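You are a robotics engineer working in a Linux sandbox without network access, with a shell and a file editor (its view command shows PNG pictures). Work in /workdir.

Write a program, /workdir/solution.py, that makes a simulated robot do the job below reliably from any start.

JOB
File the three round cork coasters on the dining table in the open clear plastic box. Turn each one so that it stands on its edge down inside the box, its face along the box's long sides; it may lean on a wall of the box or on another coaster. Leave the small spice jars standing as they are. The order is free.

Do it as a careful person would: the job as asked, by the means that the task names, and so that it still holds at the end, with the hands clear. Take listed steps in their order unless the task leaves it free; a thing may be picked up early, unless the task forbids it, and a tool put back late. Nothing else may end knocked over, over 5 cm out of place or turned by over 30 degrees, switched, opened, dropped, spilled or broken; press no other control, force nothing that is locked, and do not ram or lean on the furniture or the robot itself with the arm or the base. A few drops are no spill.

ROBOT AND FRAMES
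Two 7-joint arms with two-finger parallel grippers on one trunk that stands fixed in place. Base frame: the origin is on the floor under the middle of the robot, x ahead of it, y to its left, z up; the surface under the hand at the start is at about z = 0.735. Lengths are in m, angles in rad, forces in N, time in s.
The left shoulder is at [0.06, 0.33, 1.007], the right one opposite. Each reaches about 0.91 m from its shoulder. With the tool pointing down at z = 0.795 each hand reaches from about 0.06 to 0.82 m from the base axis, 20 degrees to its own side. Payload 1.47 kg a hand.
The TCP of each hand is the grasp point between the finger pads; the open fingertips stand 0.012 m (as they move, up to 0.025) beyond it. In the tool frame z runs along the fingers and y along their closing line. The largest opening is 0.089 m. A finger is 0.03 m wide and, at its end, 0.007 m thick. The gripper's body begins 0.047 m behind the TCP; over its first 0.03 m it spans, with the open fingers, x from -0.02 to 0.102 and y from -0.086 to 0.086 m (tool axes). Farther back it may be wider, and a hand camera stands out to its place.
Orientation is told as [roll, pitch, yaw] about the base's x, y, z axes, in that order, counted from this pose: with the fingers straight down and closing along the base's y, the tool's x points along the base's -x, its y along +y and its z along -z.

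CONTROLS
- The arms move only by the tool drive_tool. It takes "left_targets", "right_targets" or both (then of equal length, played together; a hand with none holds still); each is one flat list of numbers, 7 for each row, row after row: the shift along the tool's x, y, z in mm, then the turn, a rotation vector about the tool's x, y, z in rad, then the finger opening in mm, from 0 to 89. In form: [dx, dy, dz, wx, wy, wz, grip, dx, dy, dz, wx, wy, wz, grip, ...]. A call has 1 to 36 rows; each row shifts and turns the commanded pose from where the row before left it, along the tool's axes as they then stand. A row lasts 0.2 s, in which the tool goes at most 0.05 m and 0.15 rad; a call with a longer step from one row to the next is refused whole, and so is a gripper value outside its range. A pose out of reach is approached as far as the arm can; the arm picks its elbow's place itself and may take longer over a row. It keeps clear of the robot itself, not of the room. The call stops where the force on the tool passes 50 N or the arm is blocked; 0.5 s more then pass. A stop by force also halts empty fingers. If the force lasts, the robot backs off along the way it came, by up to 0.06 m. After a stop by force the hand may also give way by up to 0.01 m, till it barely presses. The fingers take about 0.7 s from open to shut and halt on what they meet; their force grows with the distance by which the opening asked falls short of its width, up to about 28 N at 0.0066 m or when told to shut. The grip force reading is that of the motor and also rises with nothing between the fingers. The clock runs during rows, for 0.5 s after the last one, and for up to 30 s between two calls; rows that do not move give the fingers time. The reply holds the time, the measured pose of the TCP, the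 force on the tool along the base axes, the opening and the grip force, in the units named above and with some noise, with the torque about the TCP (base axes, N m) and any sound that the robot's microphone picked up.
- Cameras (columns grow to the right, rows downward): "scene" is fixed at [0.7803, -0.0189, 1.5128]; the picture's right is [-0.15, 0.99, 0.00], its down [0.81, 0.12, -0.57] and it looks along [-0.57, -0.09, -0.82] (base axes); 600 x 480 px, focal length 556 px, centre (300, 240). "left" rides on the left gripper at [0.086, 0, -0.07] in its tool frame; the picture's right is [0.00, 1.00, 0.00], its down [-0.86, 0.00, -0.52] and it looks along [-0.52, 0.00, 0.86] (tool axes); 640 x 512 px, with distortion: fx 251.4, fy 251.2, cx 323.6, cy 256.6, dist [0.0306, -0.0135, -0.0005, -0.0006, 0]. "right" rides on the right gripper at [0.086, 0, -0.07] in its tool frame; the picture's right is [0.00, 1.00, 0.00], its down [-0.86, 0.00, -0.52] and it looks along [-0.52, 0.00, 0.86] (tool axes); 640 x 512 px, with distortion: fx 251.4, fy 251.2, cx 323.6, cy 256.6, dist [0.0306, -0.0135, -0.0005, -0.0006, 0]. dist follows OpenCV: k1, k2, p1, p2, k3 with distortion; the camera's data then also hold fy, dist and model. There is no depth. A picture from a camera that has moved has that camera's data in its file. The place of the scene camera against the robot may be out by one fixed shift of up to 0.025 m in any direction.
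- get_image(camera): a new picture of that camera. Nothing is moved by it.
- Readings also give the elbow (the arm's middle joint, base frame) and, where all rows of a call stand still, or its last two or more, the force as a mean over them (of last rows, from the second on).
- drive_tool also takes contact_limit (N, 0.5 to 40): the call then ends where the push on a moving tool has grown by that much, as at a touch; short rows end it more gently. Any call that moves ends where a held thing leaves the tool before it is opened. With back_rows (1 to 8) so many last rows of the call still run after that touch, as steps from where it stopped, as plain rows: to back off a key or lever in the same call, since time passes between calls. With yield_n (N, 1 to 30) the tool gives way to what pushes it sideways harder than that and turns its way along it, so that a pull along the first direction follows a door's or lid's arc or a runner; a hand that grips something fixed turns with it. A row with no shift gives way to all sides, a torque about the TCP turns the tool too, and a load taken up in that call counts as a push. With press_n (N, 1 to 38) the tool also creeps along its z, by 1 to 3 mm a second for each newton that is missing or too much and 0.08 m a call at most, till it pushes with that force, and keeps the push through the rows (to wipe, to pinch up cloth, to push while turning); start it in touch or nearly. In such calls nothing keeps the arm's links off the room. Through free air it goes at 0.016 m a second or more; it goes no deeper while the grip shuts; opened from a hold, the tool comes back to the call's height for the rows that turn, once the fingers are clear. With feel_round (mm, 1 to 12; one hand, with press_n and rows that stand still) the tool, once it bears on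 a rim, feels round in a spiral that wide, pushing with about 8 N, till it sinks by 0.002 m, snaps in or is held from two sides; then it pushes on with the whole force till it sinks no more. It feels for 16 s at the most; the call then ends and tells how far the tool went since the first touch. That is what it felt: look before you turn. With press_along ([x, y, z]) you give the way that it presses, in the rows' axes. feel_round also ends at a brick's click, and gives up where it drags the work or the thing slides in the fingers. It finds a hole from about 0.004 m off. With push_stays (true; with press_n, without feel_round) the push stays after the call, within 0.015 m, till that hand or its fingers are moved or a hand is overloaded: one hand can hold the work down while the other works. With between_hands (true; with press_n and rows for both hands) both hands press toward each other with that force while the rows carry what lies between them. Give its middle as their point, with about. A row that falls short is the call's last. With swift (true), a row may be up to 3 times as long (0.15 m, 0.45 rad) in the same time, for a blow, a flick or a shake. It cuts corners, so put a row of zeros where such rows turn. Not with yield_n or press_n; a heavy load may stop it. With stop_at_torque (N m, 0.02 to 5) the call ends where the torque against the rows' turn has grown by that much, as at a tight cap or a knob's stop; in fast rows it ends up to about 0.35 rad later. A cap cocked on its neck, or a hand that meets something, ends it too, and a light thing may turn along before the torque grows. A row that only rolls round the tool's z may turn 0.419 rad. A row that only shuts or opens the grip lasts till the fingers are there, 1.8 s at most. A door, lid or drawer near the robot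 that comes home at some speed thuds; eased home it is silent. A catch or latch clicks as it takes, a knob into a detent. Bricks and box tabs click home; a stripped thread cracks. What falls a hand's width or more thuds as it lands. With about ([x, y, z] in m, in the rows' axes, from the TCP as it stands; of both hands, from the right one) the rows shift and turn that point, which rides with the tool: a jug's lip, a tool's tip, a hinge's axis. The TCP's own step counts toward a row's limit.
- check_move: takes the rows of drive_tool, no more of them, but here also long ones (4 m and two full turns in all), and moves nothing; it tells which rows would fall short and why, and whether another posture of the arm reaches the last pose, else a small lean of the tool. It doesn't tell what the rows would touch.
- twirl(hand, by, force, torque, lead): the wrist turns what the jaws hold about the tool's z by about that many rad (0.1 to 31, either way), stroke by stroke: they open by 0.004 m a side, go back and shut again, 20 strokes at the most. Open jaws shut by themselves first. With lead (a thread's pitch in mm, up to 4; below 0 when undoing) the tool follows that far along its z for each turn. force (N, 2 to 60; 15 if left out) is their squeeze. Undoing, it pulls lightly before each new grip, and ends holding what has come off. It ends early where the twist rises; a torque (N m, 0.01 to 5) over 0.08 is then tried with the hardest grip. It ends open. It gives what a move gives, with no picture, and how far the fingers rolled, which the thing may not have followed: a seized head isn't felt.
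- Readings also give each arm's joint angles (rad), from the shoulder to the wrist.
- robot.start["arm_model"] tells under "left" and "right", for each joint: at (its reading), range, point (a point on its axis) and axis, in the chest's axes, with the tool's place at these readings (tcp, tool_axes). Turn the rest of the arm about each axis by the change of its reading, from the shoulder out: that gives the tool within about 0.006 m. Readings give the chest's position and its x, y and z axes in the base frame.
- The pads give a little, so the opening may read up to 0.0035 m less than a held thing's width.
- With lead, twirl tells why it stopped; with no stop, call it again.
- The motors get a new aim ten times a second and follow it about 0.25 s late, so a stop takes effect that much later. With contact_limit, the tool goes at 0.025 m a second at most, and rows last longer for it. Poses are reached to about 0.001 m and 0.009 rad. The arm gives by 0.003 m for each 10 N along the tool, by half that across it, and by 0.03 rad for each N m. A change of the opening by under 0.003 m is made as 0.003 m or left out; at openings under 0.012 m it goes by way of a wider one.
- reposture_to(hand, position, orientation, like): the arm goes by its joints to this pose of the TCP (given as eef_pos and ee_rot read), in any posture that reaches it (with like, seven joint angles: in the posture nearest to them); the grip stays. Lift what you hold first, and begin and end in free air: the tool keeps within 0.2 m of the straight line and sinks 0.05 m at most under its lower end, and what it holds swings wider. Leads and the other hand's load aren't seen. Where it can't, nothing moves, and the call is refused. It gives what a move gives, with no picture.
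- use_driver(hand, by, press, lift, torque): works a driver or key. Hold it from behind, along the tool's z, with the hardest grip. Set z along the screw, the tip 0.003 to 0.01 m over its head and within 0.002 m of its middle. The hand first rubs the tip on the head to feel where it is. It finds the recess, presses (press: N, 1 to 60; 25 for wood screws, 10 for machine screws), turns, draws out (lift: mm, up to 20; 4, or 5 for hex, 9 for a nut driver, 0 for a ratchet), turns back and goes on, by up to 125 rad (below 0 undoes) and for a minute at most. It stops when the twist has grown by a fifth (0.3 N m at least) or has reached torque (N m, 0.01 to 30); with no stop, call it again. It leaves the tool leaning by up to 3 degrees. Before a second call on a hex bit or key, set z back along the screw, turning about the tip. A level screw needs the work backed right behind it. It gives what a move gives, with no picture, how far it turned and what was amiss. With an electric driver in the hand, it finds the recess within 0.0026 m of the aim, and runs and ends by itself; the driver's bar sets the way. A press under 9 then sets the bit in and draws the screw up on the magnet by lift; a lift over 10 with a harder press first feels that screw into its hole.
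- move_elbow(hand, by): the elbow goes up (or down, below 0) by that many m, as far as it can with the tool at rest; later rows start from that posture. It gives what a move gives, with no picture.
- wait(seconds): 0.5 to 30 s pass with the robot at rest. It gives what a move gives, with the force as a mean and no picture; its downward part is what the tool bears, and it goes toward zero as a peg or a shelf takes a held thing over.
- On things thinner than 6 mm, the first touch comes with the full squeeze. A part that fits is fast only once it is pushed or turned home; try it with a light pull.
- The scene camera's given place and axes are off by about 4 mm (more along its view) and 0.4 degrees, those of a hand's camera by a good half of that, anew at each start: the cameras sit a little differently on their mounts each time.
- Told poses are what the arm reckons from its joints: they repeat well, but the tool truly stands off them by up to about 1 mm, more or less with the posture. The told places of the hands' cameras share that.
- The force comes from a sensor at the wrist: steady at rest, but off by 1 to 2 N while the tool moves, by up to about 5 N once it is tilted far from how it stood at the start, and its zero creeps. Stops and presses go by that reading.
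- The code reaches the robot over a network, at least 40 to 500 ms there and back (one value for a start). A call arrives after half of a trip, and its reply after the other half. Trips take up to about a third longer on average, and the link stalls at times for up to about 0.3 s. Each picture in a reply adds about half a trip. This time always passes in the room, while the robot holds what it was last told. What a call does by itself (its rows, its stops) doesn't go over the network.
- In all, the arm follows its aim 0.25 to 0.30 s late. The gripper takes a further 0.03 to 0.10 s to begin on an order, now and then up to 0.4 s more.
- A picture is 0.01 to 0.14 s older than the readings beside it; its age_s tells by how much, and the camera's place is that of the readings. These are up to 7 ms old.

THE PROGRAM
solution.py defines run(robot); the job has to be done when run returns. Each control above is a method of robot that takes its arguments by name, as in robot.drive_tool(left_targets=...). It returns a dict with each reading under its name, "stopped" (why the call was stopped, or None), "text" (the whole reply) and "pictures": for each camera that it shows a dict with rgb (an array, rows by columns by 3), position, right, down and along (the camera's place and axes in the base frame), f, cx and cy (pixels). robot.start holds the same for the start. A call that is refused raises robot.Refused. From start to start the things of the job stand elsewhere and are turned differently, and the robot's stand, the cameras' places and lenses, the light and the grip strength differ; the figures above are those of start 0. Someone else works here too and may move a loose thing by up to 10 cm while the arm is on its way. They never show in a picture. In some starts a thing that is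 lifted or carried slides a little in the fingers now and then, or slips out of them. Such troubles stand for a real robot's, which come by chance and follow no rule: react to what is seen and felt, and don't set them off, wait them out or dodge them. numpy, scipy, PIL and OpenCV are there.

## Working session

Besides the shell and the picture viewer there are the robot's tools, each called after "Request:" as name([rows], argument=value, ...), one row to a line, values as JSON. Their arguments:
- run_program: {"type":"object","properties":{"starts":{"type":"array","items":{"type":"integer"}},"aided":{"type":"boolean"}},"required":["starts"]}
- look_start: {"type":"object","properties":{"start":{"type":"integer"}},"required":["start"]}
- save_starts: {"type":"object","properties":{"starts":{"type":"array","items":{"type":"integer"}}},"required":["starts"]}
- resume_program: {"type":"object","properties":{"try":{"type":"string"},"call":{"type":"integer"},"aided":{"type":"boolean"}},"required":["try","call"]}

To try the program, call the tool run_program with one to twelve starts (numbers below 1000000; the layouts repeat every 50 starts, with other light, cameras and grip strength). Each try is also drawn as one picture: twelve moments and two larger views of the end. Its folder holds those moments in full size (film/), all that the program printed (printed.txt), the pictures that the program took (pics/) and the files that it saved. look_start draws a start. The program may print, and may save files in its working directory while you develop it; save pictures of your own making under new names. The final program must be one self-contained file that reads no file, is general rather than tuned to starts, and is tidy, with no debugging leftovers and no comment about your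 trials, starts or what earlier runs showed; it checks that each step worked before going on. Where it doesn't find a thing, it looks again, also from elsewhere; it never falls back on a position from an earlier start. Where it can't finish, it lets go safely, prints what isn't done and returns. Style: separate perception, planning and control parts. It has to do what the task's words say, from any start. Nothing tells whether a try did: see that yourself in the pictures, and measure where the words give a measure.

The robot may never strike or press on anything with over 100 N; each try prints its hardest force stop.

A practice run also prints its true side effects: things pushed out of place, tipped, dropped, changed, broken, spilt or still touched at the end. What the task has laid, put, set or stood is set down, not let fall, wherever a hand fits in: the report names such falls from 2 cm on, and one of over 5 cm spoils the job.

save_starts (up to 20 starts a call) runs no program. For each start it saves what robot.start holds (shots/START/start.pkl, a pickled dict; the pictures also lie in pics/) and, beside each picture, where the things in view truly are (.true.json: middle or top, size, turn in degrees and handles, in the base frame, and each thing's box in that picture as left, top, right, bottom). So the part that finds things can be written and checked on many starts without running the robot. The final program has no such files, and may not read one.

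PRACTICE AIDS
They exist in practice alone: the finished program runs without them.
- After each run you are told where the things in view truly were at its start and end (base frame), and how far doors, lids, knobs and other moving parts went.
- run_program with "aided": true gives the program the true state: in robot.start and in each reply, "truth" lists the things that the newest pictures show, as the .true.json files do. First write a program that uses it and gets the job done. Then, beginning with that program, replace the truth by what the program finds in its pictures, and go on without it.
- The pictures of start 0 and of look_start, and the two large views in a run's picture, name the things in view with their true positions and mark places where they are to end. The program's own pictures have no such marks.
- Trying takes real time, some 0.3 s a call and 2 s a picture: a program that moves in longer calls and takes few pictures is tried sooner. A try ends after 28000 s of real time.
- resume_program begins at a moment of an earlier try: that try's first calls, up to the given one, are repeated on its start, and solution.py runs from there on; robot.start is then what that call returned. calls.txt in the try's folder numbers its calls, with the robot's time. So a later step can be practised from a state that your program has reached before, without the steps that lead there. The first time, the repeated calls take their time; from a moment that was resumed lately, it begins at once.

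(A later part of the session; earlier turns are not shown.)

View /workdir/dev/ov0.png

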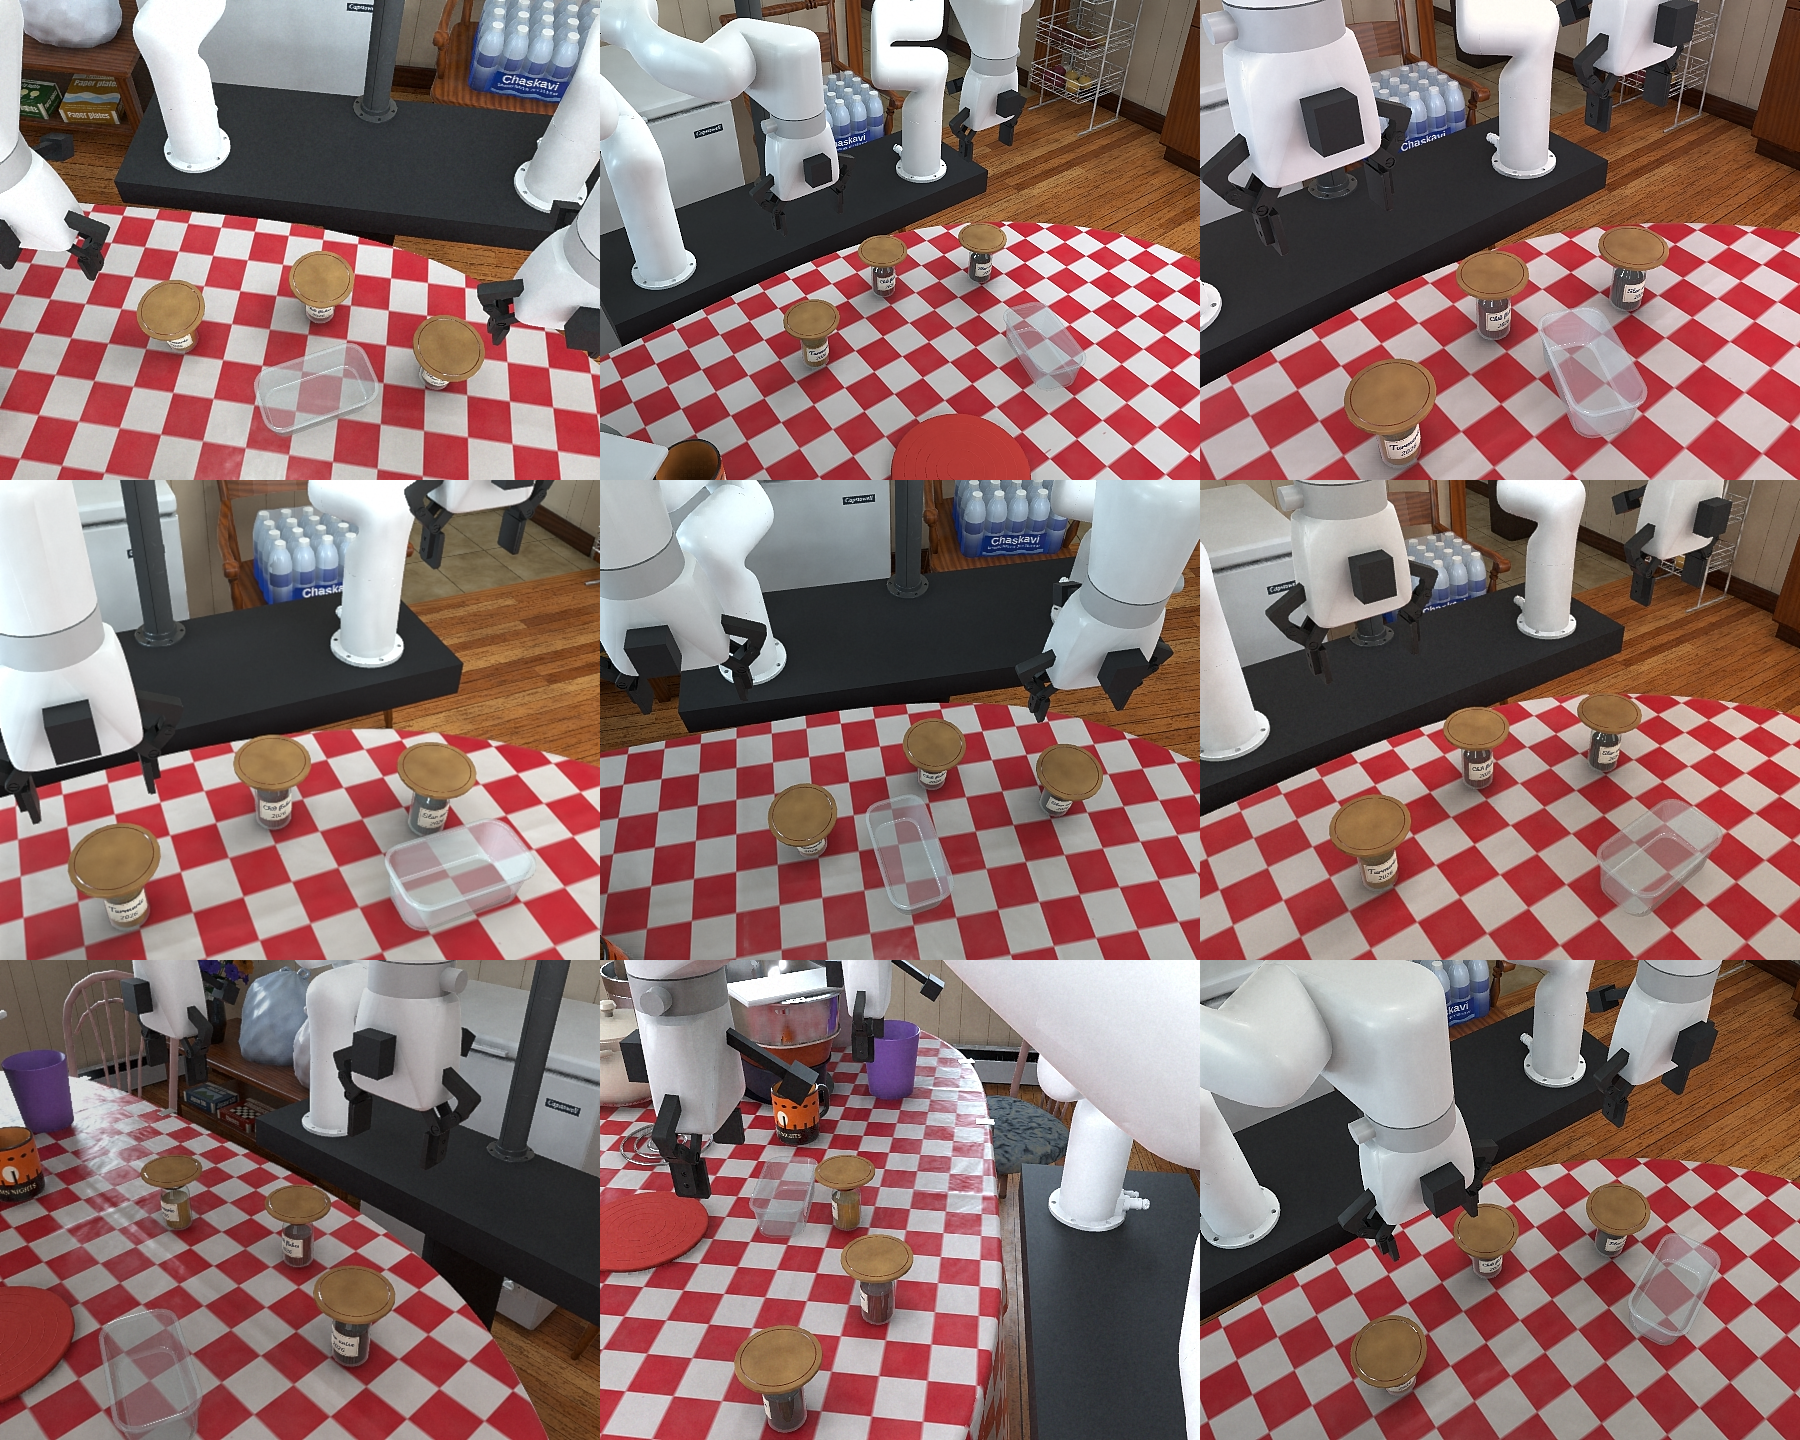

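```bash
cd /workdir; cat > dev/ov2.py <<'E'
import json,glob,pickle,numpy as np,cv2
for s in range(20,40):
    t=json.load(open(f'shots/{s}/pics/000_scene.true.json'))['things']
    c=[x['centre'][:2] for x in t if x['name']=='cork coaster']
    b=[(x['centre'][:2],x['yaw'],x['size']) for x in t if x['name']=='food box' and 'centre' in x]
    o=set(x['name'] for x in t)-{'cork coaster','food box','spice jar'}
    print(s,c,b,o)
E
python3 dev/ov2.py
```

```text
20 [[0.37, 0.0], [0.45, 0.18], [0.45, -0.2]] [([0.604, 0.145], 174.0, [0.162, 0.09, 0.061])] set()
21 [[0.37, 0.0], [0.45, 0.18], [0.45, -0.2]] [([0.552, 0.088], -95.0, [0.162, 0.09, 0.061])] {'autumn mug', 'oilcloth clip'}
22 [[0.37, 0.0], [0.45, 0.18], [0.45, -0.2]] [([0.707, 0.103], 89.0, [0.162, 0.09, 0.061])] {'autumn mug', 'round trivet'}
23 [[0.37, 0.0], [0.45, 0.18], [0.45, -0.2]] [([0.566, -0.188], 86.0, [0.162, 0.09, 0.061])] {'autumn mug', 'round trivet'}
24 [[0.37, -0.05], [0.45, 0.13], [0.45, -0.25]] [([0.501, -0.103], -139.0, [0.162, 0.09, 0.061])] {'autumn mug', 'round trivet'}
25 [[0.37, 0.0], [0.45, 0.18], [0.45, -0.2]] [([0.687, 0.033], -179.0, [0.162, 0.09, 0.061])] {'paper towel stand', 'autumn mug', 'round trivet', 'plastic box lid'}
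26 [[0.37, 0.0], [0.45, 0.18], [0.45, -0.2]] [([0.461, -0.019], -86.0, [0.162, 0.09, 0.061])] {'autumn mug', 'round trivet'}
27 [[0.42, 0.05], [0.5, 0.23], [0.5, -0.15]] [([0.624, 0.165], -105.0, [0.162, 0.09, 0.061])] set()
28 [[0.37, 0.0], [0.45, 0.18], [0.45, -0.2]] [([0.532, 0.013], 60.0, [0.162, 0.09, 0.061])] {'autumn mug'}
29 [[0.42, -0.05], [0.5, 0.13], [0.5, -0.25]] [([0.598, -0.023], -4.0, [0.162, 0.09, 0.061])] set()
30 [[0.37, 0.05], [0.45, 0.23], [0.45, -0.15]] [([0.729, 0.151], 9.0, [0.162, 0.09, 0.061])] {'autumn mug', 'round trivet'}
31 [[0.37, 0.0], [0.45, 0.18], [0.45, -0.2]] [([0.615, 0.119], -152.0, [0.162, 0.09, 0.061])] {'autumn mug'}
32 [[0.37, 0.0], [0.45, 0.18], [0.45, -0.2]] [([0.736, 0.136], 21.0, [0.162, 0.09, 0.061])] {'paper towel stand', 'autumn mug', 'round trivet'}
33 [[0.37, 0.0], [0.45, 0.18], [0.45, -0.2]] [([0.611, 0.103], 113.0, [0.162, 0.09, 0.061])] {'autumn mug', 'round trivet'}
34 [[0.42, 0.05], [0.5, 0.23], [0.5, -0.15]] [([0.721, 0.137], -95.0, [0.162, 0.09, 0.061])] {'autumn mug'}
35 [[0.37, -0.05], [0.45, 0.13], [0.45, -0.25]] [([0.669, 0.034], -86.0, [0.162, 0.09, 0.061])] set()
36 [[0.37, 0.05], [0.45, 0.23], [0.45, -0.15]] [([0.51, -0.006], 124.0, [0.162, 0.09, 0.061])] {'paper towel stand', 'autumn mug', 'round trivet', 'plastic box lid'}
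37 [[0.37, -0.05], [0.45, 0.13], [0.45, -0.25]] [([0.616, 0.13], 144.0, [0.162, 0.09, 0.061])] {'round trivet'}
38 [[0.37, 0.0], [0.45, 0.18], [0.45, -0.2]] [([0.583, 0.089], -56.0, [0.162, 0.09, 0.061])] {'autumn mug', 'round trivet'}
39 [[0.37, 0.0], [0.45, 0.18], [0.45, -0.2]] [([0.614, 0.128], -156.0, [0.162, 0.09, 0.061])] {'autumn mug', 'round trivet'}
```

```bash
cd /workdir; cat > dev/base.py <<'E'
import time, pickle
import numpy as np, cv2
from scipy.spatial.transform import Rotation as Rot
R0=np.diag([-1.,1,-1])
def rpy2R(r): return Rot.from_euler('xyz',r).as_matrix()@R0
def R2rpy(R): return Rot.from_matrix(R@R0).as_euler('xyz')
def unit(v): v=np.asarray(v,float); return v/np.linalg.norm(v)
def frame(z,y):
    z=unit(z); y=np.asarray(y,float); y=unit(y-z*(y@z)); return np.column_stack([np.cross(y,z),y,z])
CAM_P=np.array([.086,0,-.07]); CAM_R=np.column_stack([[0,1,0],[-.857,0,-.515],[-.515,0,.857]])
def look_pose(eye,target,right):
    a=unit(np.array(target)-eye); r=np.asarray(right,float); r=unit(r-a*(r@a)); d=np.cross(a,r)
    R=np.column_stack([r,d,a])@CAM_R.T
    R=Rot.from_matrix(R).as_matrix()
    return np.array(eye)-R@CAM_P,R
class Bot:
    def __init__(s,robot):
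        s.r=robot; s.last=robot.start; s.grip={'left':89,'right':89}; s.log=[]
    def pose(s,h): return np.array(s.last[h+'_eef_pos']),rpy2R(s.last[h+'_ee_rot'])
    def rows(s,h,wps,step=.04,turn=.13,grip=None):
        p,R=s.pose(h); out=[]
        for p1,R1 in wps:
            w=Rot.from_matrix(R.T@R1).as_rotvec(); d=np.array(p1)-p
            n=max(1,int(np.ceil(max(np.linalg.norm(d)/step,np.linalg.norm(w)/turn))))
            for i in range(n):
                out.append([*(R.T@d/n*1000),*(w/n),s.grip[h]]); R=R@Rot.from_rotvec(w/n).as_matrix()
            p=np.array(p1)
        return out
    def send(s,h,rows,**k):
        for i in range(0,len(rows),36):
            t=time.time()
            s.last=s.r.drive_tool(**{h+'_targets':[float(x) for r in rows[i:i+36] for x in r]},**k)
            print('drive',h,len(rows),'stopped',s.last['stopped'],'clock',s.last['clock'],'pics',list(s.last.get('pictures',{})),'real %.1f'%(time.time()-t),s.last[h+'_eef_pos'],s.last[h+'_ee_rot'],s.last[h+'_joint angles'],s.last[h+'_contact_force'],s.last[h+'_width'])
            s.log.append(s.last)
            if s.last['stopped']: break
        return s.last
    def move(s,h,*wps,step=.04,turn=.13,**k): return s.send(h,s.rows(h,wps,step,turn),**k)
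    def set_grip(s,h,g,n=2):
        s.grip[h]=g; return s.send(h,[[0,0,0,0,0,0,g]]*n)
    def pic(s,c):
        r=s.r.get_image(camera=c); s.log.append(r); return r
    def dump(s): pickle.dump(s.log,open('log.pkl','wb'))
E
cat > dev/exp1.py <<'E'
def run(robot):
    b=Bot(robot)
    print([m for m in dir(robot) if not m.startswith('_')])
    T=robot.start['truth']; print(T if not isinstance(T,list) else len(T))
    box=np.array([.513,-.037,.765])
    yaw=np.radians(-62); u=np.array([np.cos(yaw),np.sin(yaw),0]); v=np.array([-u[1],u[0],0])
    r=b.move('right',(np.array([.35,-.45,1.1]),R0)); print(r['text']); print(r.keys())
    b.move('left',look_pose(box+[0,0,.33],box,[0,1,0])); r=b.pic('left'); print(r['text']); print(r.keys())
    b.move('left',look_pose(box+[0,0,.22],box,-u)); b.pic('left')
    b.set_grip('left',20); b.pic('left'); b.pic('scene')
    b.move('left',look_pose(box+[0,0,.22]-v*.1,box,-u)); b.pic('left')
    b.move('left',look_pose(box+[0,0,.22]+v*.1,box,-u)); b.pic('left')
    print(robot.check_move(left_targets=[0,0,100,0,0,0,20,600,0,0,0,0,0,20])['text'])
    b.dump()
E
cat dev/base.py dev/exp1.py > solution.py
```

```text
(no output)
```

Request:
run_program(starts=[0], aided=true)

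```text
start 0: the program ran to its end; ended at 15 s after 13 calls; force stops 0; side effects: none; picture: runs/003_start0/film.png
truly, at the start (base frame, m): cork coaster middle [0.37, -0.05, 0.834], turned 90.0 degrees; food box top [0.513, -0.037, 0.739], turned -62.0 degrees; cork coaster middle [0.45, 0.13, 0.834], turned 90.0 degrees; cork coaster middle [0.45, -0.25, 0.834], turned 90.0 degrees; spice jar middle [0.45, 0.13, 0.781], turned 90.0 degrees; spice jar middle [0.45, -0.25, 0.781], turned 90.0 degrees; autumn mug middle [0.588, -0.539, 0.788], turned -130.0 degrees; food box middle [0.513, -0.037, 0.765], turned -62.0 degrees; spice jar middle [0.37, -0.05, 0.781], turned 90.0 degrees; plastic box lid middle [0.625, -0.675, 0.988], turned 130.0 degrees; round trivet middle [0.772, -0.189, 0.739], turned 90.0 degrees
truly, at the end (base frame, m): cork coaster middle [0.37, -0.05, 0.834], turned 90.0 degrees; food box top [0.513, -0.037, 0.739], turned -62.0 degrees; cork coaster middle [0.45, 0.13, 0.834], turned 90.0 degrees; cork coaster middle [0.45, -0.25, 0.834], turned 90.0 degrees; food box middle [0.513, -0.037, 0.765], turned -62.0 degrees; spice jar middle [0.45, 0.13, 0.781], turned 90.0 degrees; spice jar middle [0.37, -0.05, 0.781], turned 90.0 degrees; spice jar middle [0.45, -0.25, 0.781], turned 90.0 degrees; round trivet middle [0.772, -0.189, 0.739], turned 90.0 degrees; plastic box lid middle [0.625, -0.675, 0.988], turned 130.0 degrees; autumn mug middle [0.588, -0.539, 0.788], turned -130.0 degrees; oilcloth clip middle [0.232, -0.63, 0.723], turned 90.0 degrees; plastic tub middle [0.445, -0.76, 0.805], turned 90.0 degrees
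['Refused', 'start']
11
drive right 6 stopped None clock 2.0 pics [] real 3.2 [0.349, -0.4504, 1.1] [0.0, -0.002, 0.0] [0.866, -0.915, -0.721, 2.117, -0.562, 1.761, -2.887] [-0.2, 0.1, 0.0] 0.0888
clock: 2.0
left_eef_pos: [0.4964, 0.1972, 0.9925]
left_ee_rot: [0.0, 0.003, 0.002]
left_contact_force: [-0.4, -0.3, 0.2]
left_torque: [0.04, -0.06, 0.0]
left_width: 0.0888
left_gripper_force: 0.1
left_joint angles: [1.862, -0.485, -1.356, 2.007, -0.494, 1.286, -2.454]
left_elbow: [0.1459, 0.437, 1.2711]
right_eef_pos: [0.349, -0.4504, 1.1]
right_ee_rot: [0.0, -0.002, 0.0]
right_contact_force: [-0.2, 0.1, 0.0]
right_torque: [-0.02, -0.03, 0.0]
right_width: 0.0888
right_gripper_force: 0.3
right_joint angles: [0.866, -0.915, -0.721, 2.117, -0.562, 1.761, -2.887]
right_elbow: [-0.0491, -0.511, 1.2171]
right joints allow a turn about the tool's z of: [6.283, -1.047]
chest position: [-0.0002, -0.0002, 1.0071]
chest axes: [[1.0, -0.0001, 0.0], [0.0001, 1.0, 0.0], [0.0, 0.0, 1.0]]
dict_keys(['stopped', 'text', 'clock', 'left_eef_pos', 'left_ee_rot', 'left_contact_force', 'left_torque', 'left_width', 'left_gripper_force', 'left_joint angles', 'left_elbow', 'right_eef_pos', 'right_ee_rot', 'right_contact_force', 'right_torque', 'right_width', 'right_gripper_force', 'right_joint angles', 'right_elbow', "right joints allow a turn about the tool's z of", 'chest position', 'chest axes', 'truth', 'pictures'])
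drive left 7 stopped None clock 6.0 pics [] real 6.3 [0.5414, 0.0001, 0.9906] [0.006, 0.452, 0.005] [0.401, 1.018, 0.412, 0.445, -0.079, 2.08, -2.473] [0.1, -0.1, 0.2] 0.0888
taken
dict_keys(['stopped', 'text', 'taken', 'truth', 'pictures'])
drive left 4 stopped None clock 7.8 pics [] real 2.7 [0.5461, -0.0195, 0.8812] [-0.005, 0.55, 0.486] [0.197, 0.84, 0.426, 1.164, 0.154, 1.482, -2.152] [-0.3, 0.1, 1.1] 0.0888
drive left 2 stopped None clock 9.8 pics [] real 2.8 [0.5462, -0.0192, 0.8807] [-0.007, 0.548, 0.485] [0.195, 0.838, 0.426, 1.168, 0.154, 1.478, -2.154] [-0.7, -0.2, 0.9] 0.0196
drive left 4 stopped None clock 12.0 pics [] real 3.0 [0.493, -0.0479, 0.9065] [-0.001, 0.115, 0.489] [0.365, 0.463, 0.382, 1.634, -0.065, 1.115, -1.911] [-0.5, -0.3, 0.2] 0.0196
drive left 7 stopped None clock 14.2 pics [] real 3.2 [0.5707, -0.005, 0.8801] [0.002, 0.78, 0.487] [0.237, 1.288, 0.518, 0.421, 0.15, 1.939, -2.117] [-1.0, -0.2, 0.9] 0.0196
every row is in reach
```

```bash
cd /workdir; ls -R runs/003_start0 | head -70; cat runs/003_start0/calls.txt | cut -c1-200
```

```text
runs/003_start0:
calls.txt
film
film.png
log.pkl
pics
printed.txt
solution.py

runs/003_start0/film:
00_0s.png
01_0s.png
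02_6s.png
03_6s.png
04_6s.png
05_6s.png
06_10s.png
07_10s.png
08_10s.png
09_10s.png
10_15s.png
11_15s.png

runs/003_start0/pics:
000_left.json
000_left.png
000_right.json
000_right.png
000_scene.json
000_scene.png
004_left.json
004_left.png
006_left.json
006_left.png
008_left.json
008_left.png
009_scene.json
009_scene.png
011_left.json
011_left.png
013_left.json
013_left.png
1 2.0 s drive_tool
2 6.0 s drive_tool
3 6.1 s get_image
4 7.8 s drive_tool
5 7.9 s get_image
6 9.8 s drive_tool
7 9.9 s get_image
8 10.1 s get_image
9 12.0 s drive_tool
10 12.2 s get_image
11 14.2 s drive_tool
12 14.3 s get_image
13 14.5 s check_move
```

View /workdir/runs/003_start0/film.png

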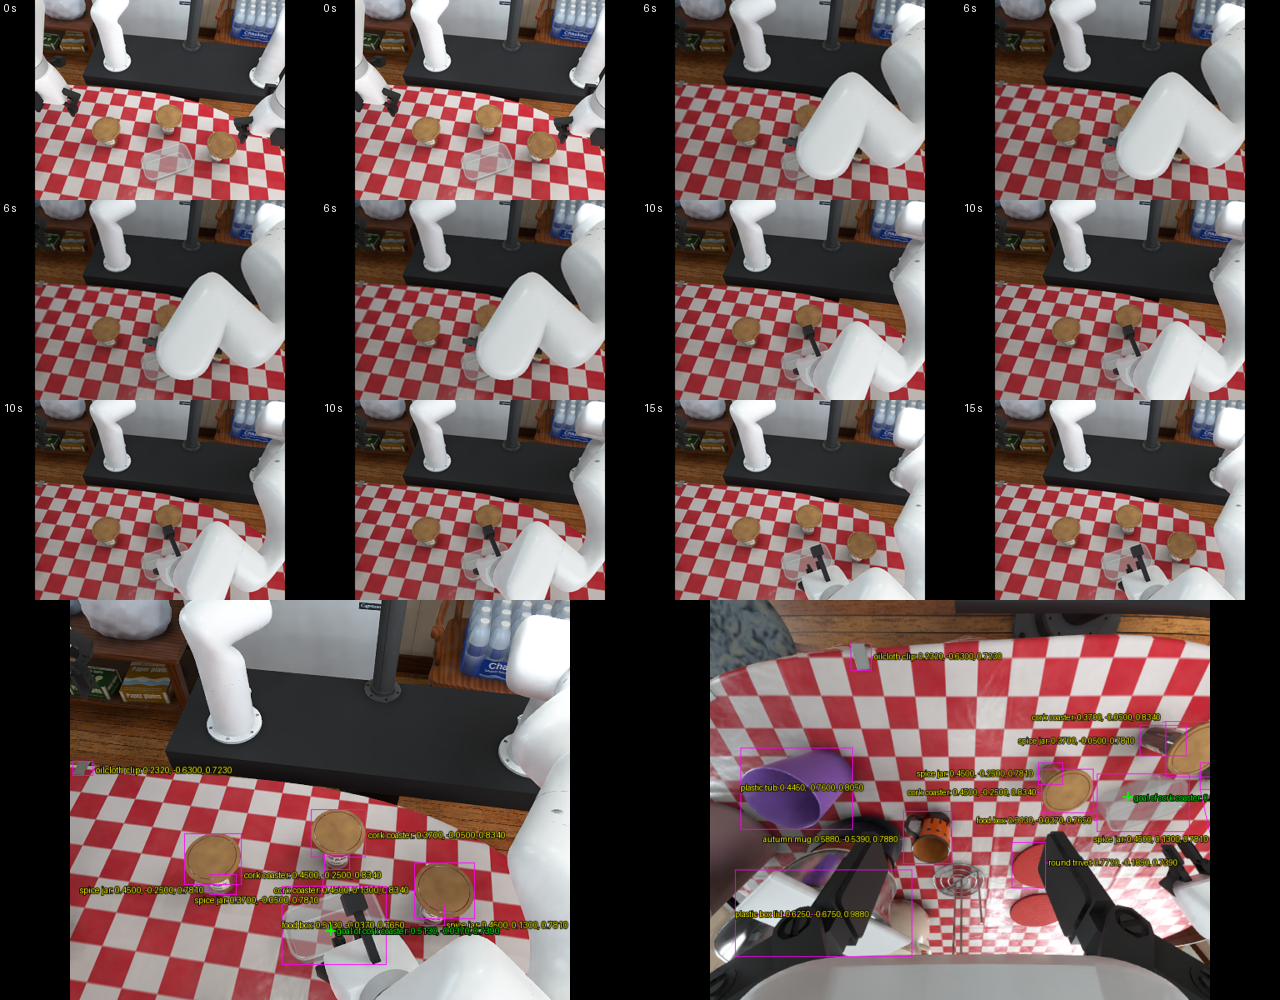

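```bash
cd /workdir; python3 -c "
import cv2,numpy as np
p='runs/003_start0/pics/'
im=[cv2.imread(p+n+'_left.png') for n in ['004','008','011','013']]
g=np.vstack([np.hstack(im[:2]),np.hstack(im[2:])])
cv2.imwrite('dev/v.png',cv2.resize(g,None,fx=1.3,fy=1.3,interpolation=cv2.INTER_CUBIC))
"
```

```text
(no output)
```

View /workdir/dev/v.png

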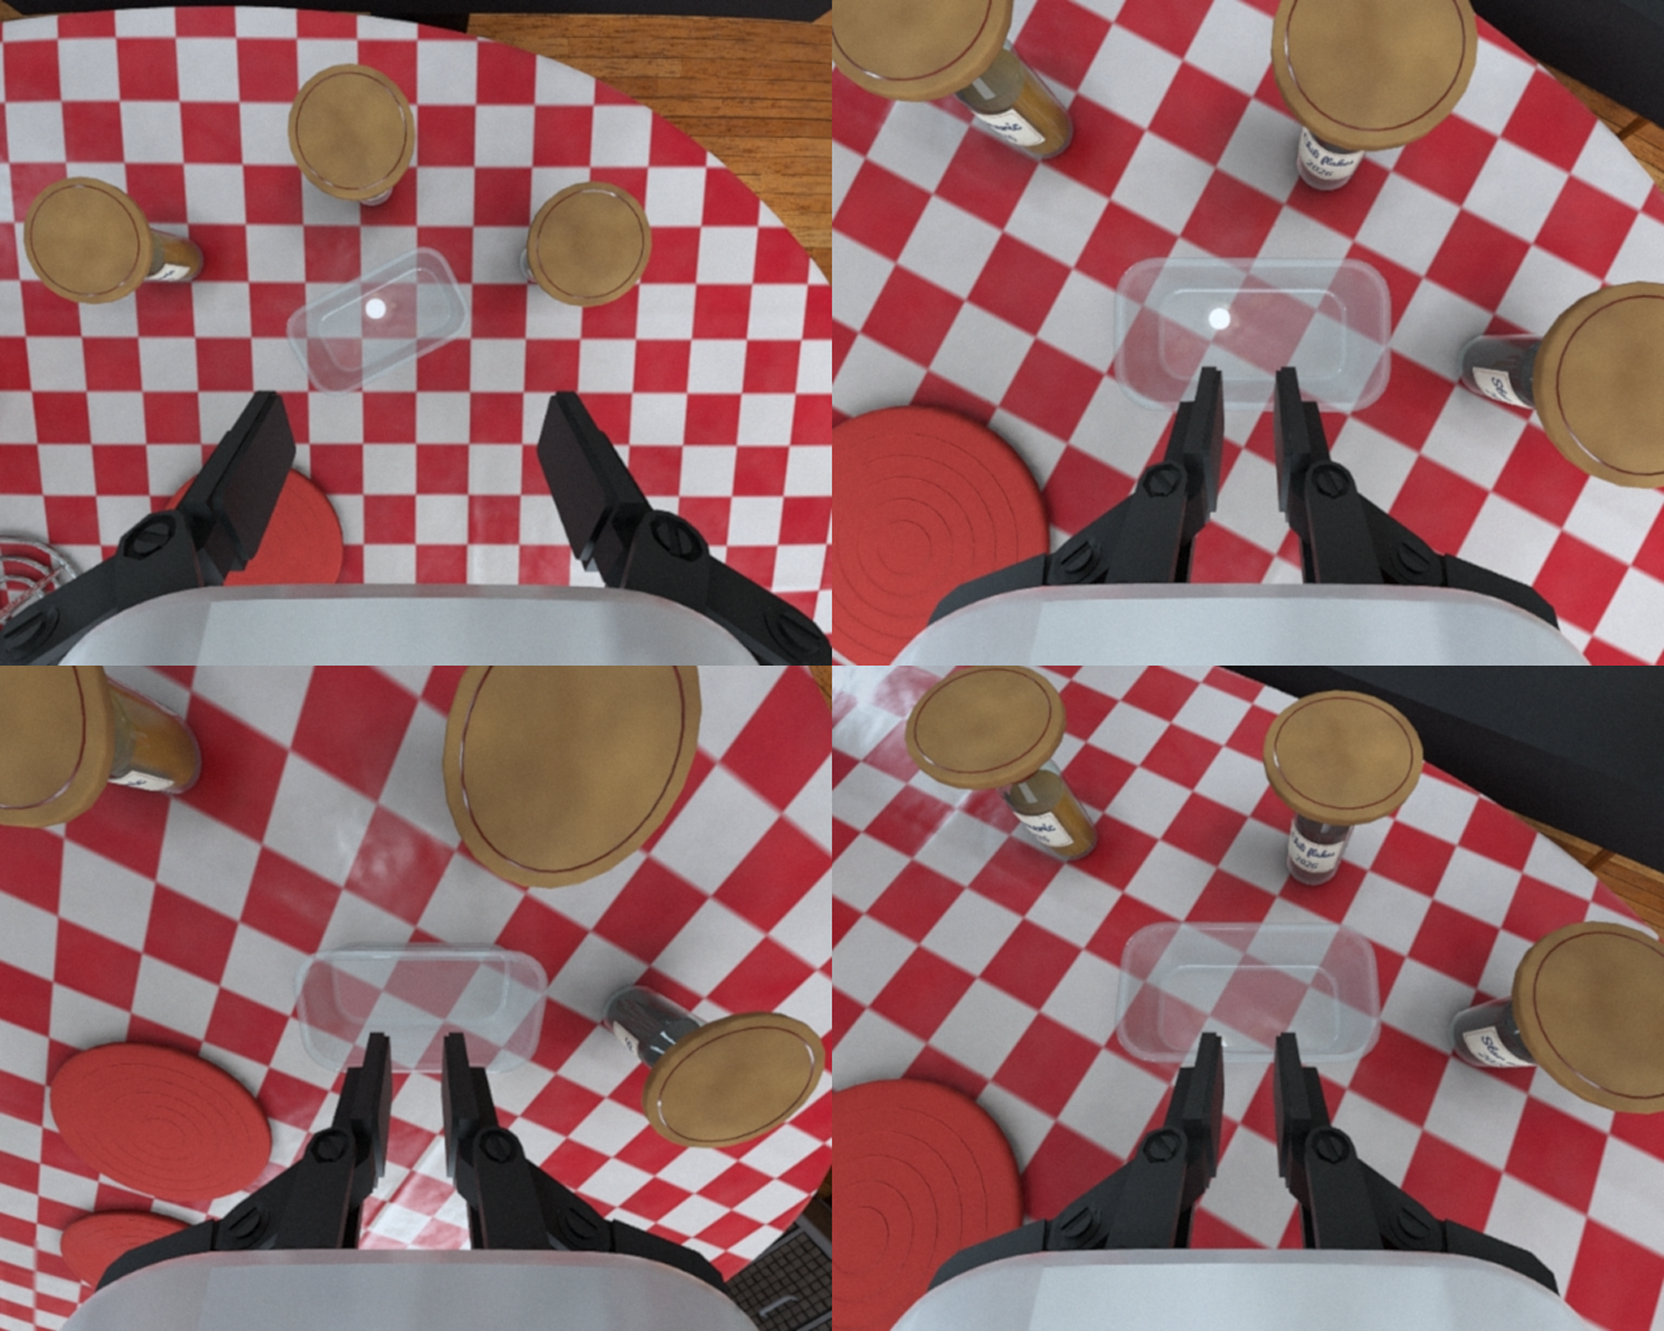

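```bash
cd /workdir; cat > dev/kin.py <<'E'
def skew(a): return np.array([[0,-a[2],a[1]],[a[2],0,-a[0]],[-a[1],a[0],0]])
class Arm:
    def __init__(s,start,h):
        m=start['arm_model'][h]; c=np.array(start['chest position']); A=np.array(start['chest axes']).T
        s.q0=np.array(m['at']); s.lim=np.array(m['range'])
        s.pt=np.array(m['point'])@A.T+c; ax=np.array(m['axis'])@A.T; s.ax=ax/np.linalg.norm(ax,axis=1)[:,None]
        s.tcp=A@m['tcp']+c; s.R=Rot.from_matrix(A@np.array(m['tool_axes']).T).as_matrix()
        s.K=np.array([skew(a) for a in s.ax]); s.K2=s.K@s.K
    def chain(s,q):
        q=np.atleast_2d(q); n=len(q); d=q-s.q0
        R=np.tile(np.eye(3),(n,1,1)); t=np.zeros((n,3)); P=np.zeros((n,7,3)); A=np.zeros((n,7,3))
        for i in range(7):
            P[:,i]=R@s.pt[i]+t; A[:,i]=R@s.ax[i]
            R=R@(np.eye(3)+np.sin(d[:,i])[:,None,None]*s.K[i]+(1-np.cos(d[:,i]))[:,None,None]*s.K2[i])
            t=P[:,i]-R@s.pt[i]
        return P,A,R@s.tcp+t,R@s.R
    def ik(s,p,R,q,iters=40,margin=.1):
        q=np.array(np.atleast_2d(q),float)
        for _ in range(iters):
            P,A,tp,tR=s.chain(q)
            e=np.concatenate([p-tp,.25*Rot.from_matrix(R@tR.transpose(0,2,1)).as_rotvec()],1)
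            J=np.concatenate([np.cross(A,tp[:,None]-P),.25*A],2).transpose(0,2,1)
            err=np.linalg.norm(e,axis=1)
            dq=(J.transpose(0,2,1)@np.linalg.solve(J@J.transpose(0,2,1)+(1e-5+.02*err**2)[:,None,None]*np.eye(6),e[...,None]))[...,0]
            dq*=np.minimum(1,.5/(np.abs(dq).max(1)+1e-9))[:,None]
            q=np.clip(q+dq,s.lim[:,0]+margin,s.lim[:,1]-margin)
        return q,err<3e-4
E
cat > dev/t1.py <<'E'
exec(open('dev/base.py').read()); exec(open('dev/kin.py').read())
np.set_printoptions(precision=3,suppress=True,linewidth=200)
st=pickle.load(open('shots/0/start.pkl','rb'))
log=pickle.load(open('runs/003_start0/log.pkl','rb'))
a=Arm(st,'left')
for r in log:
    if 'left_joint angles' in r:
        P,A,p,R=a.chain(r['left_joint angles']); print(p[0]-r['left_eef_pos'],R2rpy(R[0])-r['left_ee_rot'],P[0,3]-r['left_elbow'])
rng=np.random.default_rng(0)
for c in ([.45,.13],[.37,-.05],[.45,-.25]):
  for az in range(-180,180,30):
    for sg in (1,-1):
        d=np.array([np.cos(np.radians(az)),np.sin(np.radians(az)),0]); R=frame(d,[0,0,sg]); p=np.array([*c,.835])-d*.052
        q,ok=a.ik(p,R,rng.uniform(a.lim[:,0],a.lim[:,1],(200,7)))
        P,A,_,_=a.chain(q); ok&=(P[:,3,2]>.95)&(P[:,4,2]>.83)
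        if ok.any():
            i=np.argmax(np.where(ok,P[:,4,2],0)); print(c,az,sg,ok.sum(),q[i],'wrist',P[i,4],'elbow',P[i,3])
E
time python3 dev/t1.py
```

```text
[-0.  0.  0.] [ 0.001 -0.     0.001] [-0.001 -0.     0.   ]
[-0.  0.  0.] [-0.001 -0.002  0.001] [-0.001  0.     0.   ]
[-0.001 -0.    -0.001] [0.001 0.001 0.001] [-0. -0.  0.]
[-0. -0. -0.] [0.001 0.001 0.002] [-0.001  0.    -0.   ]
[-0.    -0.    -0.001] [-0.001  0.001 -0.001] [-0.    -0.001 -0.   ]
[-0.  0.  0.] [-0.     0.001  0.   ] [-0.001  0.001 -0.   ]
[0.45, 0.13] -150 1 43 [ 0.312  1.511 -0.893  0.741  1.556  2.693 -1.058] wrist [0.69  0.312 0.901] elbow [0.352 0.278 0.992]
[0.45, 0.13] -150 -1 40 [-2.835 -1.504  2.273  0.741  1.532  2.683  2.083] wrist [0.69  0.312 0.901] elbow [0.353 0.279 0.993]
[0.45, 0.13] -120 1 31 [ 0.605  1.35  -1.095  1.608  1.668  2.647 -1.281] wrist [0.581 0.4   0.908] elbow [0.326 0.203 1.048]
[0.45, 0.13] -120 -1 34 [ 0.573  1.294 -1.03   1.607  1.602  2.588  1.855] wrist [0.581 0.399 0.908] elbow [0.327 0.211 1.061]
[0.45, 0.13] -90 1 43 [ 0.42   0.793 -0.712  2.228  1.568  2.07  -1.344] wrist [0.433 0.429 0.909] elbow [0.29  0.265 1.185]
[0.45, 0.13] -90 -1 39 [ 0.45   0.812 -0.745  2.228  1.584  2.096  1.798] wrist [0.433 0.429 0.909] elbow [0.291 0.258 1.181]
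[0.45, 0.13] -60 1 50 [ 1.471 -1.362 -1.962  2.711  1.301  0.351 -1.573] wrist [0.301 0.389 0.911] elbow [0.079 0.624 1.048]
[0.45, 0.13] -60 -1 57 [-0.25   0.422  0.01   2.713  1.853  1.565  1.576] wrist [0.3   0.389 0.911] elbow [0.222 0.371 1.253]
[0.45, 0.13] -30 1 27 [ 0.311  0.367  0.021  3.033  2.942  1.822 -1.629] wrist [0.193 0.283 0.911] elbow [0.206 0.282 1.262]
[0.45, 0.13] -30 -1 23 [0.009 0.384 0.232 3.027 2.836 1.794 1.411] wrist [0.197 0.29  0.91 ] elbow [0.217 0.316 1.26 ]
[0.45, 0.13] 0 1 36 [ 0.896  0.407  0.226  2.799 -2.035  1.675 -1.561] wrist [0.151 0.129 0.911] elbow [0.152 0.195 1.256]
[0.45, 0.13] 0 -1 65 [-2.202 -0.404 -2.954  2.798 -2.027  1.66   1.587] wrist [0.151 0.129 0.911] elbow [0.148 0.193 1.256]
[0.45, 0.13] 30 1 36 [-2.431 -0.652 -2.628  2.334 -1.552  1.884 -1.776] wrist [ 0.184 -0.006  0.909] elbow [0.205 0.171 1.212]
[0.45, 0.13] 30 -1 28 [ 0.7    0.656  0.525  2.333 -1.556  1.891  1.366] wrist [ 0.184 -0.006  0.909] elbow [0.207 0.171 1.212]
[0.45, 0.13] 60 1 49 [ 0.499  1.071  0.792  1.739 -1.436  2.342 -1.856] wrist [ 0.282 -0.118  0.908] elbow [0.283 0.166 1.115]
[0.45, 0.13] 60 -1 45 [ 0.386  1.197  0.966  1.736 -1.566  2.492  1.297] wrist [ 0.283 -0.119  0.908] elbow [0.306 0.183 1.086]
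[0.45, 0.13] 90 1 36 [ 0.548  1.46   0.966  0.964 -1.557  2.688 -1.984] wrist [ 0.419 -0.169  0.905] elbow [0.289 0.14  1.01 ]
[0.45, 0.13] 90 -1 56 [ 0.542  1.468  0.986  0.964 -1.576  2.698  1.157] wrist [ 0.42  -0.169  0.905] elbow [0.289 0.14  1.008]
[0.37, -0.05] -150 1 39 [-2.354 -1.3    2.342  1.228  1.596  2.467 -1.054] wrist [0.61  0.132 0.901] elbow [0.293 0.149 1.05 ]
[0.37, -0.05] -150 -1 40 [-2.378 -1.278  2.393  1.229  1.551  2.436  2.087] wrist [0.61  0.132 0.901] elbow [0.295 0.154 1.055]
[0.37, -0.05] -120 1 30 [-2.258 -0.941  2.4    1.97   1.662  2.156 -1.204] wrist [0.496 0.222 0.906] elbow [0.252 0.152 1.148]
[0.37, -0.05] -120 -1 28 [-2.433 -0.84   2.609  1.969  1.541  1.999  1.933] wrist [0.496 0.222 0.906] elbow [0.266 0.188 1.169]
[0.37, -0.05] -90 1 41 [-0.715  0.846  0.943  2.486  1.549  0.92  -1.502] wrist [0.365 0.249 0.911] elbow [0.269 0.455 1.178]
[0.37, -0.05] -90 -1 27 [ 2.532 -0.752 -2.298  2.486  1.602  1.031  1.64 ] wrist [0.365 0.249 0.911] elbow [0.267 0.427 1.197]
[0.37, -0.05] -60 1 35 [ 0.893  0.391 -0.211  2.862  2.79   1.695 -1.531] wrist [0.218 0.207 0.911] elbow [0.168 0.213 1.258]
[0.37, -0.05] -60 -1 26 [0.422 0.392 0.171 2.848 2.675 1.625 1.471] wrist [0.227 0.213 0.911] elbow [0.202 0.256 1.258]
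[0.37, -0.05] -30 1 42 [-2.001 -0.416 -2.954  2.756 -2.354  1.641 -1.607] wrist [0.113 0.102 0.911] elbow [0.12  0.175 1.254]
[0.37, -0.05] -30 -1 46 [ 1.169  0.415  0.163  2.755 -2.348  1.634  1.542] wrist [0.112 0.101 0.911] elbow [0.117 0.174 1.254]
[0.37, -0.05] 0 1 45 [ 1.645  0.586 -0.108  2.318 -1.572  1.509 -1.811] wrist [ 0.071 -0.032  0.909] elbow [0.05  0.125 1.222]
[0.37, -0.05] 0 -1 37 [-1.418 -0.592  2.954  2.318 -1.549  1.469  1.33 ] wrist [ 0.071 -0.032  0.909] elbow [0.038 0.124 1.221]
[0.37, -0.05] 30 1 27 [-2.186 -1.04  -2.438  1.715 -1.559  2.232 -1.982] wrist [ 0.096 -0.173  0.905] elbow [0.189 0.087 1.121]
[0.37, -0.05] 30 -1 46 [ 0.913  1.074  0.765  1.715 -1.603  2.279  1.159] wrist [ 0.096 -0.173  0.905] elbow [0.2   0.09  1.113]
[0.37, -0.05] 60 1 47 [ 1.13   1.447  0.689  0.794 -1.573  2.511 -2.248] wrist [ 0.179 -0.285  0.894] elbow [0.156 0.048 1.003]
[0.37, -0.05] 60 -1 49 [ 1.162  1.423  0.588  0.794 -1.479  2.47   0.891] wrist [ 0.179 -0.285  0.894] elbow [0.151 0.046 1.007]
[0.45, -0.25] -120 1 53 [ 0.602  1.119 -0.103  1.277  1.658  1.616 -0.82 ] wrist [0.555 0.035 0.89 ] elbow [0.299 0.172 1.088]
[0.45, -0.25] -120 -1 32 [-2.72  -1.125 -2.954  1.279  1.441  1.461  2.324] wrist [0.554 0.035 0.89 ] elbow [0.317 0.204 1.087]
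[0.45, -0.25] -90 1 50 [-0.221  1.27   1.095  1.86   1.646  0.531 -1.476] wrist [0.443 0.049 0.911] elbow [0.35  0.347 1.071]
[0.45, -0.25] -90 -1 39 [ 2.875 -1.368 -1.963  1.859  1.569  0.432  1.66 ] wrist [0.443 0.049 0.911] elbow [0.353 0.36  1.047]
[0.45, -0.25] -60 1 17 [-2.727 -0.731 -2.642  2.159  2.889  1.186 -1.809] wrist [0.316 0.018 0.909] elbow [0.26  0.214 1.194]
[0.45, -0.25] -60 -1 13 [-2.824 -0.773 -2.549  2.154  2.861  1.166  1.268] wrist [0.32  0.02  0.907] elbow [0.274 0.228 1.187]
[0.45, -0.25] -30 1 33 [-1.267 -0.899  2.448  1.972 -2.158  0.923 -1.575] wrist [ 0.191 -0.1    0.911] elbow [0.016 0.077 1.158]
[0.45, -0.25] -30 -1 51 [-1.28  -0.89   2.464  1.973 -2.163  0.933  1.559] wrist [ 0.192 -0.1    0.911] elbow [0.019 0.078 1.16 ]
[0.45, -0.25] 0 1 39 [-1.606 -1.005  2.954  1.5   -1.587  1.363 -2.203] wrist [ 0.151 -0.205  0.896] elbow [0.079 0.055 1.121]
[0.45, -0.25] 0 -1 35 [-1.606 -1.005  2.954  1.499 -1.587  1.363  0.938] wrist [ 0.151 -0.205  0.896] elbow [0.079 0.055 1.121]
real	0m2.721s
user	0m2.747s
sys	0m0.078s
```

```bash
cd /workdir; cat > dev/exp2.py <<'E'
def best_q(a,p,R,ref,score,n=200):
    rng=np.random.default_rng(0)
    q,ok=a.ik(p,R,rng.uniform(a.lim[:,0],a.lim[:,1],(n,7)))
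    P,A,_,_=a.chain(q); c=score(P)+.01*np.abs(q-ref).sum(1)+10*~ok+10*(P[:,3,2]<1.05)
    return q[np.argmin(c)]
def repos(b,h,p,R,q):
    t=time.time()
    b.last=b.r.reposture_to(hand=h,position=[float(x) for x in p],orientation=[float(x) for x in R2rpy(R)],like=[float(x) for x in q]); b.log.append(b.last)
    print('repos want',np.round(q,3),'got',b.last[h+'_joint angles'],b.last['clock'],b.last['stopped'],b.last[h+'_eef_pos'],np.round(p,4),'real %.1f'%(time.time()-t))
def run(robot):
    b=Bot(robot); a=Arm(robot.start,'left'); h='left'
    box=np.array([.513,-.037,.739])
    yaw=np.radians(-62); u=np.array([np.cos(yaw),np.sin(yaw),0]); v=np.array([-u[1],u[0],0])
    c=np.array([.45,.13,.834]); az=np.radians(-85); d=np.array([np.cos(az),np.sin(az),0]); R=frame(d,[0,0,1])
    pg=c-d*.053+[0,0,.0015]; pp=pg-d*.05
    b.set_grip(h,24)
    q=best_q(a,pp,R,b.last['left_joint angles'],lambda P:-P[:,4,2])
    qa,_=a.ik(pp+[0,0,.12],R,q)
    repos(b,h,pp+[0,0,.12],R,qa[0]); print(b.last['text'])
    b.pic('left'); b.pic('scene')
    b.move('right',look_pose(np.array([.3,-.02,1.03]),pp+[0,.1,.12],[-1,0,0])); b.pic('right')
    b.move('right',(np.array([.35,-.35,1.05]),R0))
    b.move(h,(pp,R),step=.02); print('planned',np.round(q,3)); b.pic('left'); b.pic('scene'); b.pic('right')
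    b.move(h,(pg,R),step=.008,contact_limit=4); b.pic('left')
    b.set_grip(h,0,1); b.pic('left'); print(b.last['text'])
    b.move(h,(pg+[0,0,.02],R),step=.008);  b.pic('left')
    b.move(h,(pg+[0,0,.12],R),step=.025); b.pic('scene'); b.pic('right')
    best=None
    for sg in (1,-1):
        Rp=frame([0,0,-1],v*sg); pa=box+[0,0,.22]
        q=best_q(a,pa,Rp,b.last['left_joint angles'],lambda P:0*P[:,4,2]); cost=np.abs(q-b.last['left_joint angles']).sum()
        if best is None or cost<best[0]: best=(cost,q,Rp)
    _,q,Rp=best
    repos(b,h,pa,Rp,q); r=b.pic('left'); b.pic('right'); b.pic('scene')
    print([t for t in r['truth'] if 'coaster' in t['name']])
    b.move(h,(box+[0,0,.107],Rp),step=.02); b.pic('left')
    th=np.radians(12); up=np.array([0,0,np.cos(th)])+v*np.sin(th); Rt=frame(-up,Rp[:,1]); foot=box+v*.024
    b.move(h,(foot+up*.104,Rt),step=.008,turn=.06); b.pic('left'); b.pic('right')
    b.move(h,(foot+up*.092,Rt),step=.001,contact_limit=2.5); print(b.last['text']); r=b.pic('left')
    print([t for t in r['truth'] if 'coaster' in t['name'] or 'box' in t['name']])
    b.set_grip(h,16,1); b.pic('left')
    b.move(h,(foot+up*.135,Rt),step=.008); 
    b.move(h,(pa,Rp)); r=b.pic('left'); b.pic('right'); b.pic('scene')
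    print([t for t in r['truth'] if 'coaster' in t['name'] or 'box' in t['name']])
    b.dump()
E
cat dev/base.py dev/kin.py dev/exp2.py > solution.py
```

```text
(no output)
```

Request:
run_program(starts=[0], aided=true)

```text
start 0: the program crashed; ended at 22 s after 21 calls; force stops 0; side effects: coaster is still touched; picture: runs/004_start0/film.png
truly, at the start (base frame, m): cork coaster middle [0.37, -0.05, 0.834], turned 90.0 degrees; food box top [0.513, -0.037, 0.739], turned -62.0 degrees; cork coaster middle [0.45, 0.13, 0.834], turned 90.0 degrees; cork coaster middle [0.45, -0.25, 0.834], turned 90.0 degrees; spice jar middle [0.45, 0.13, 0.781], turned 90.0 degrees; spice jar middle [0.45, -0.25, 0.781], turned 90.0 degrees; autumn mug middle [0.588, -0.539, 0.788], turned -130.0 degrees; food box middle [0.513, -0.037, 0.765], turned -62.0 degrees; spice jar middle [0.37, -0.05, 0.781], turned 90.0 degrees; plastic box lid middle [0.625, -0.675, 0.988], turned 130.0 degrees; round trivet middle [0.772, -0.189, 0.739], turned 90.0 degrees
truly, at the end (base frame, m): cork coaster middle [0.37, -0.05, 0.834], turned 90.0 degrees; food box top [0.513, -0.037, 0.739], turned -62.0 degrees; cork coaster middle [0.449, 0.129, 0.955], turned 90.0 degrees; cork coaster middle [0.45, -0.25, 0.834], turned 90.0 degrees; lid middle [0.45, 0.13, 0.823], turned 90.0 degrees; spice jar middle [0.45, 0.13, 0.781], turned 90.0 degrees; lid middle [0.45, -0.25, 0.823], turned 90.0 degrees; lid middle [0.37, -0.05, 0.823], turned 90.0 degrees; food box middle [0.513, -0.037, 0.765], turned -62.0 degrees; spice jar middle [0.37, -0.05, 0.781], turned 90.0 degrees; spice jar middle [0.45, -0.25, 0.781], turned 90.0 degrees; autumn mug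 middle [0.588, -0.539, 0.788], turned -130.0 degrees; plastic box lid middle [0.625, -0.675, 0.988], turned 130.0 degrees; oilcloth clip middle [0.232, -0.63, 0.723], turned 90.0 degrees
1 pics [] real 4.4 [0.4461, 0.1836, 0.8353] [1.569, -0.002, -3.056] [2.004, -0.845, -2.283, 2.363, 1.03, 1.089, -1.166] [-3.6, -0.7, 4.1] 0.0236
drive left 1 stopped None clock 17.4 pics [] real 2.5 [0.4462, 0.1838, 0.8353] [1.569, -0.002, -3.054] [2.004, -0.845, -2.283, 2.363, 1.03, 1.089, -1.166] [-3.7, -0.6, 4.0] 0.006
clock: 17.4
left_eef_pos: [0.4462, 0.1838, 0.8353]
left_ee_rot: [1.569, -0.002, -3.054]
left_contact_force: [-3.7, -0.6, 4.0]
left_mean force: [-3.68, -0.58, 4.08]
left_torque: [0.54, 0.09, 0.53]
left_width: 0.006
left_gripper_force: 26.9
left_joint angles: [2.004, -0.845, -2.283, 2.363, 1.03, 1.089, -1.166]
left_elbow: [0.1982, 0.5332, 1.176]
right_eef_pos: [0.3508, -0.3505, 1.049]
right_ee_rot: [0.002, -0.003, 0.003]
right_contact_force: [-0.1, -0.1, -0.1]
right_mean force: [-0.09, -0.12, -0.17]
right_torque: [0.02, -0.01, 0.0]
right_width: 0.0888
right_gripper_force: 0.1
right_joint angles: [1.04, -0.969, -0.691, 2.334, -0.555, 1.635, -2.587]
right_elbow: [-0.0221, -0.536, 1.2059]
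left joints allow a turn about the tool's z of: [3.142, -4.363]
chest position: [-0.0002, -0.0002, 1.0071]
chest axes: [[1.0, 0.0, 0.0], [0.0, 1.0, 0.0], [0.0, 0.0, 1.0]]
drive left 3 stopped None clock 18.9 pics [] real 3.6 [0.4451, 0.1823, 0.8552] [1.569, 0.0, -3.054] [1.963, -0.789, -2.231, 2.393, 1.052, 1.105, -1.14] [-3.6, -0.9, 3.6] 0.006
drive left 5 stopped None clock 20.8 pics [] real 4.4 [0.4448, 0.1826, 0.9563] [1.569, 0.007, -3.054] [1.735, -0.443, -1.967, 2.464, 1.206, 1.311, -0.997] [-3.4, -0.7, 3.7] 0.006
Traceback (most recent call last):
  File "solution.py", line 103, in run
    repos(b,h,pa,Rp,q); r=b.pic('left'); b.pic('right'); b.pic('scene')
    ~~~~~^^^^^^^^^^^^^
  File "solution.py", line 77, in repos
    b.last=b.r.reposture_to(hand=h,position=[float(x) for x in p],orientation=[float(x) for x in R2rpy(R)],like=[float(x) for x in q]); b.log.append(b.last)
           ~~~~~~~~~~~~~~~~^^^^^^^^^^^^^^^^^^^^^^^^^^^^^^^^^^^^^^^^^^^^^^^^^^^^^^^^^^^^^^^^^^^^^^^^^^^^^^^^^^^^^^^^^^^^^^^^^^^^^^^^^^^
Refused: it found no way there; nothing moved
```

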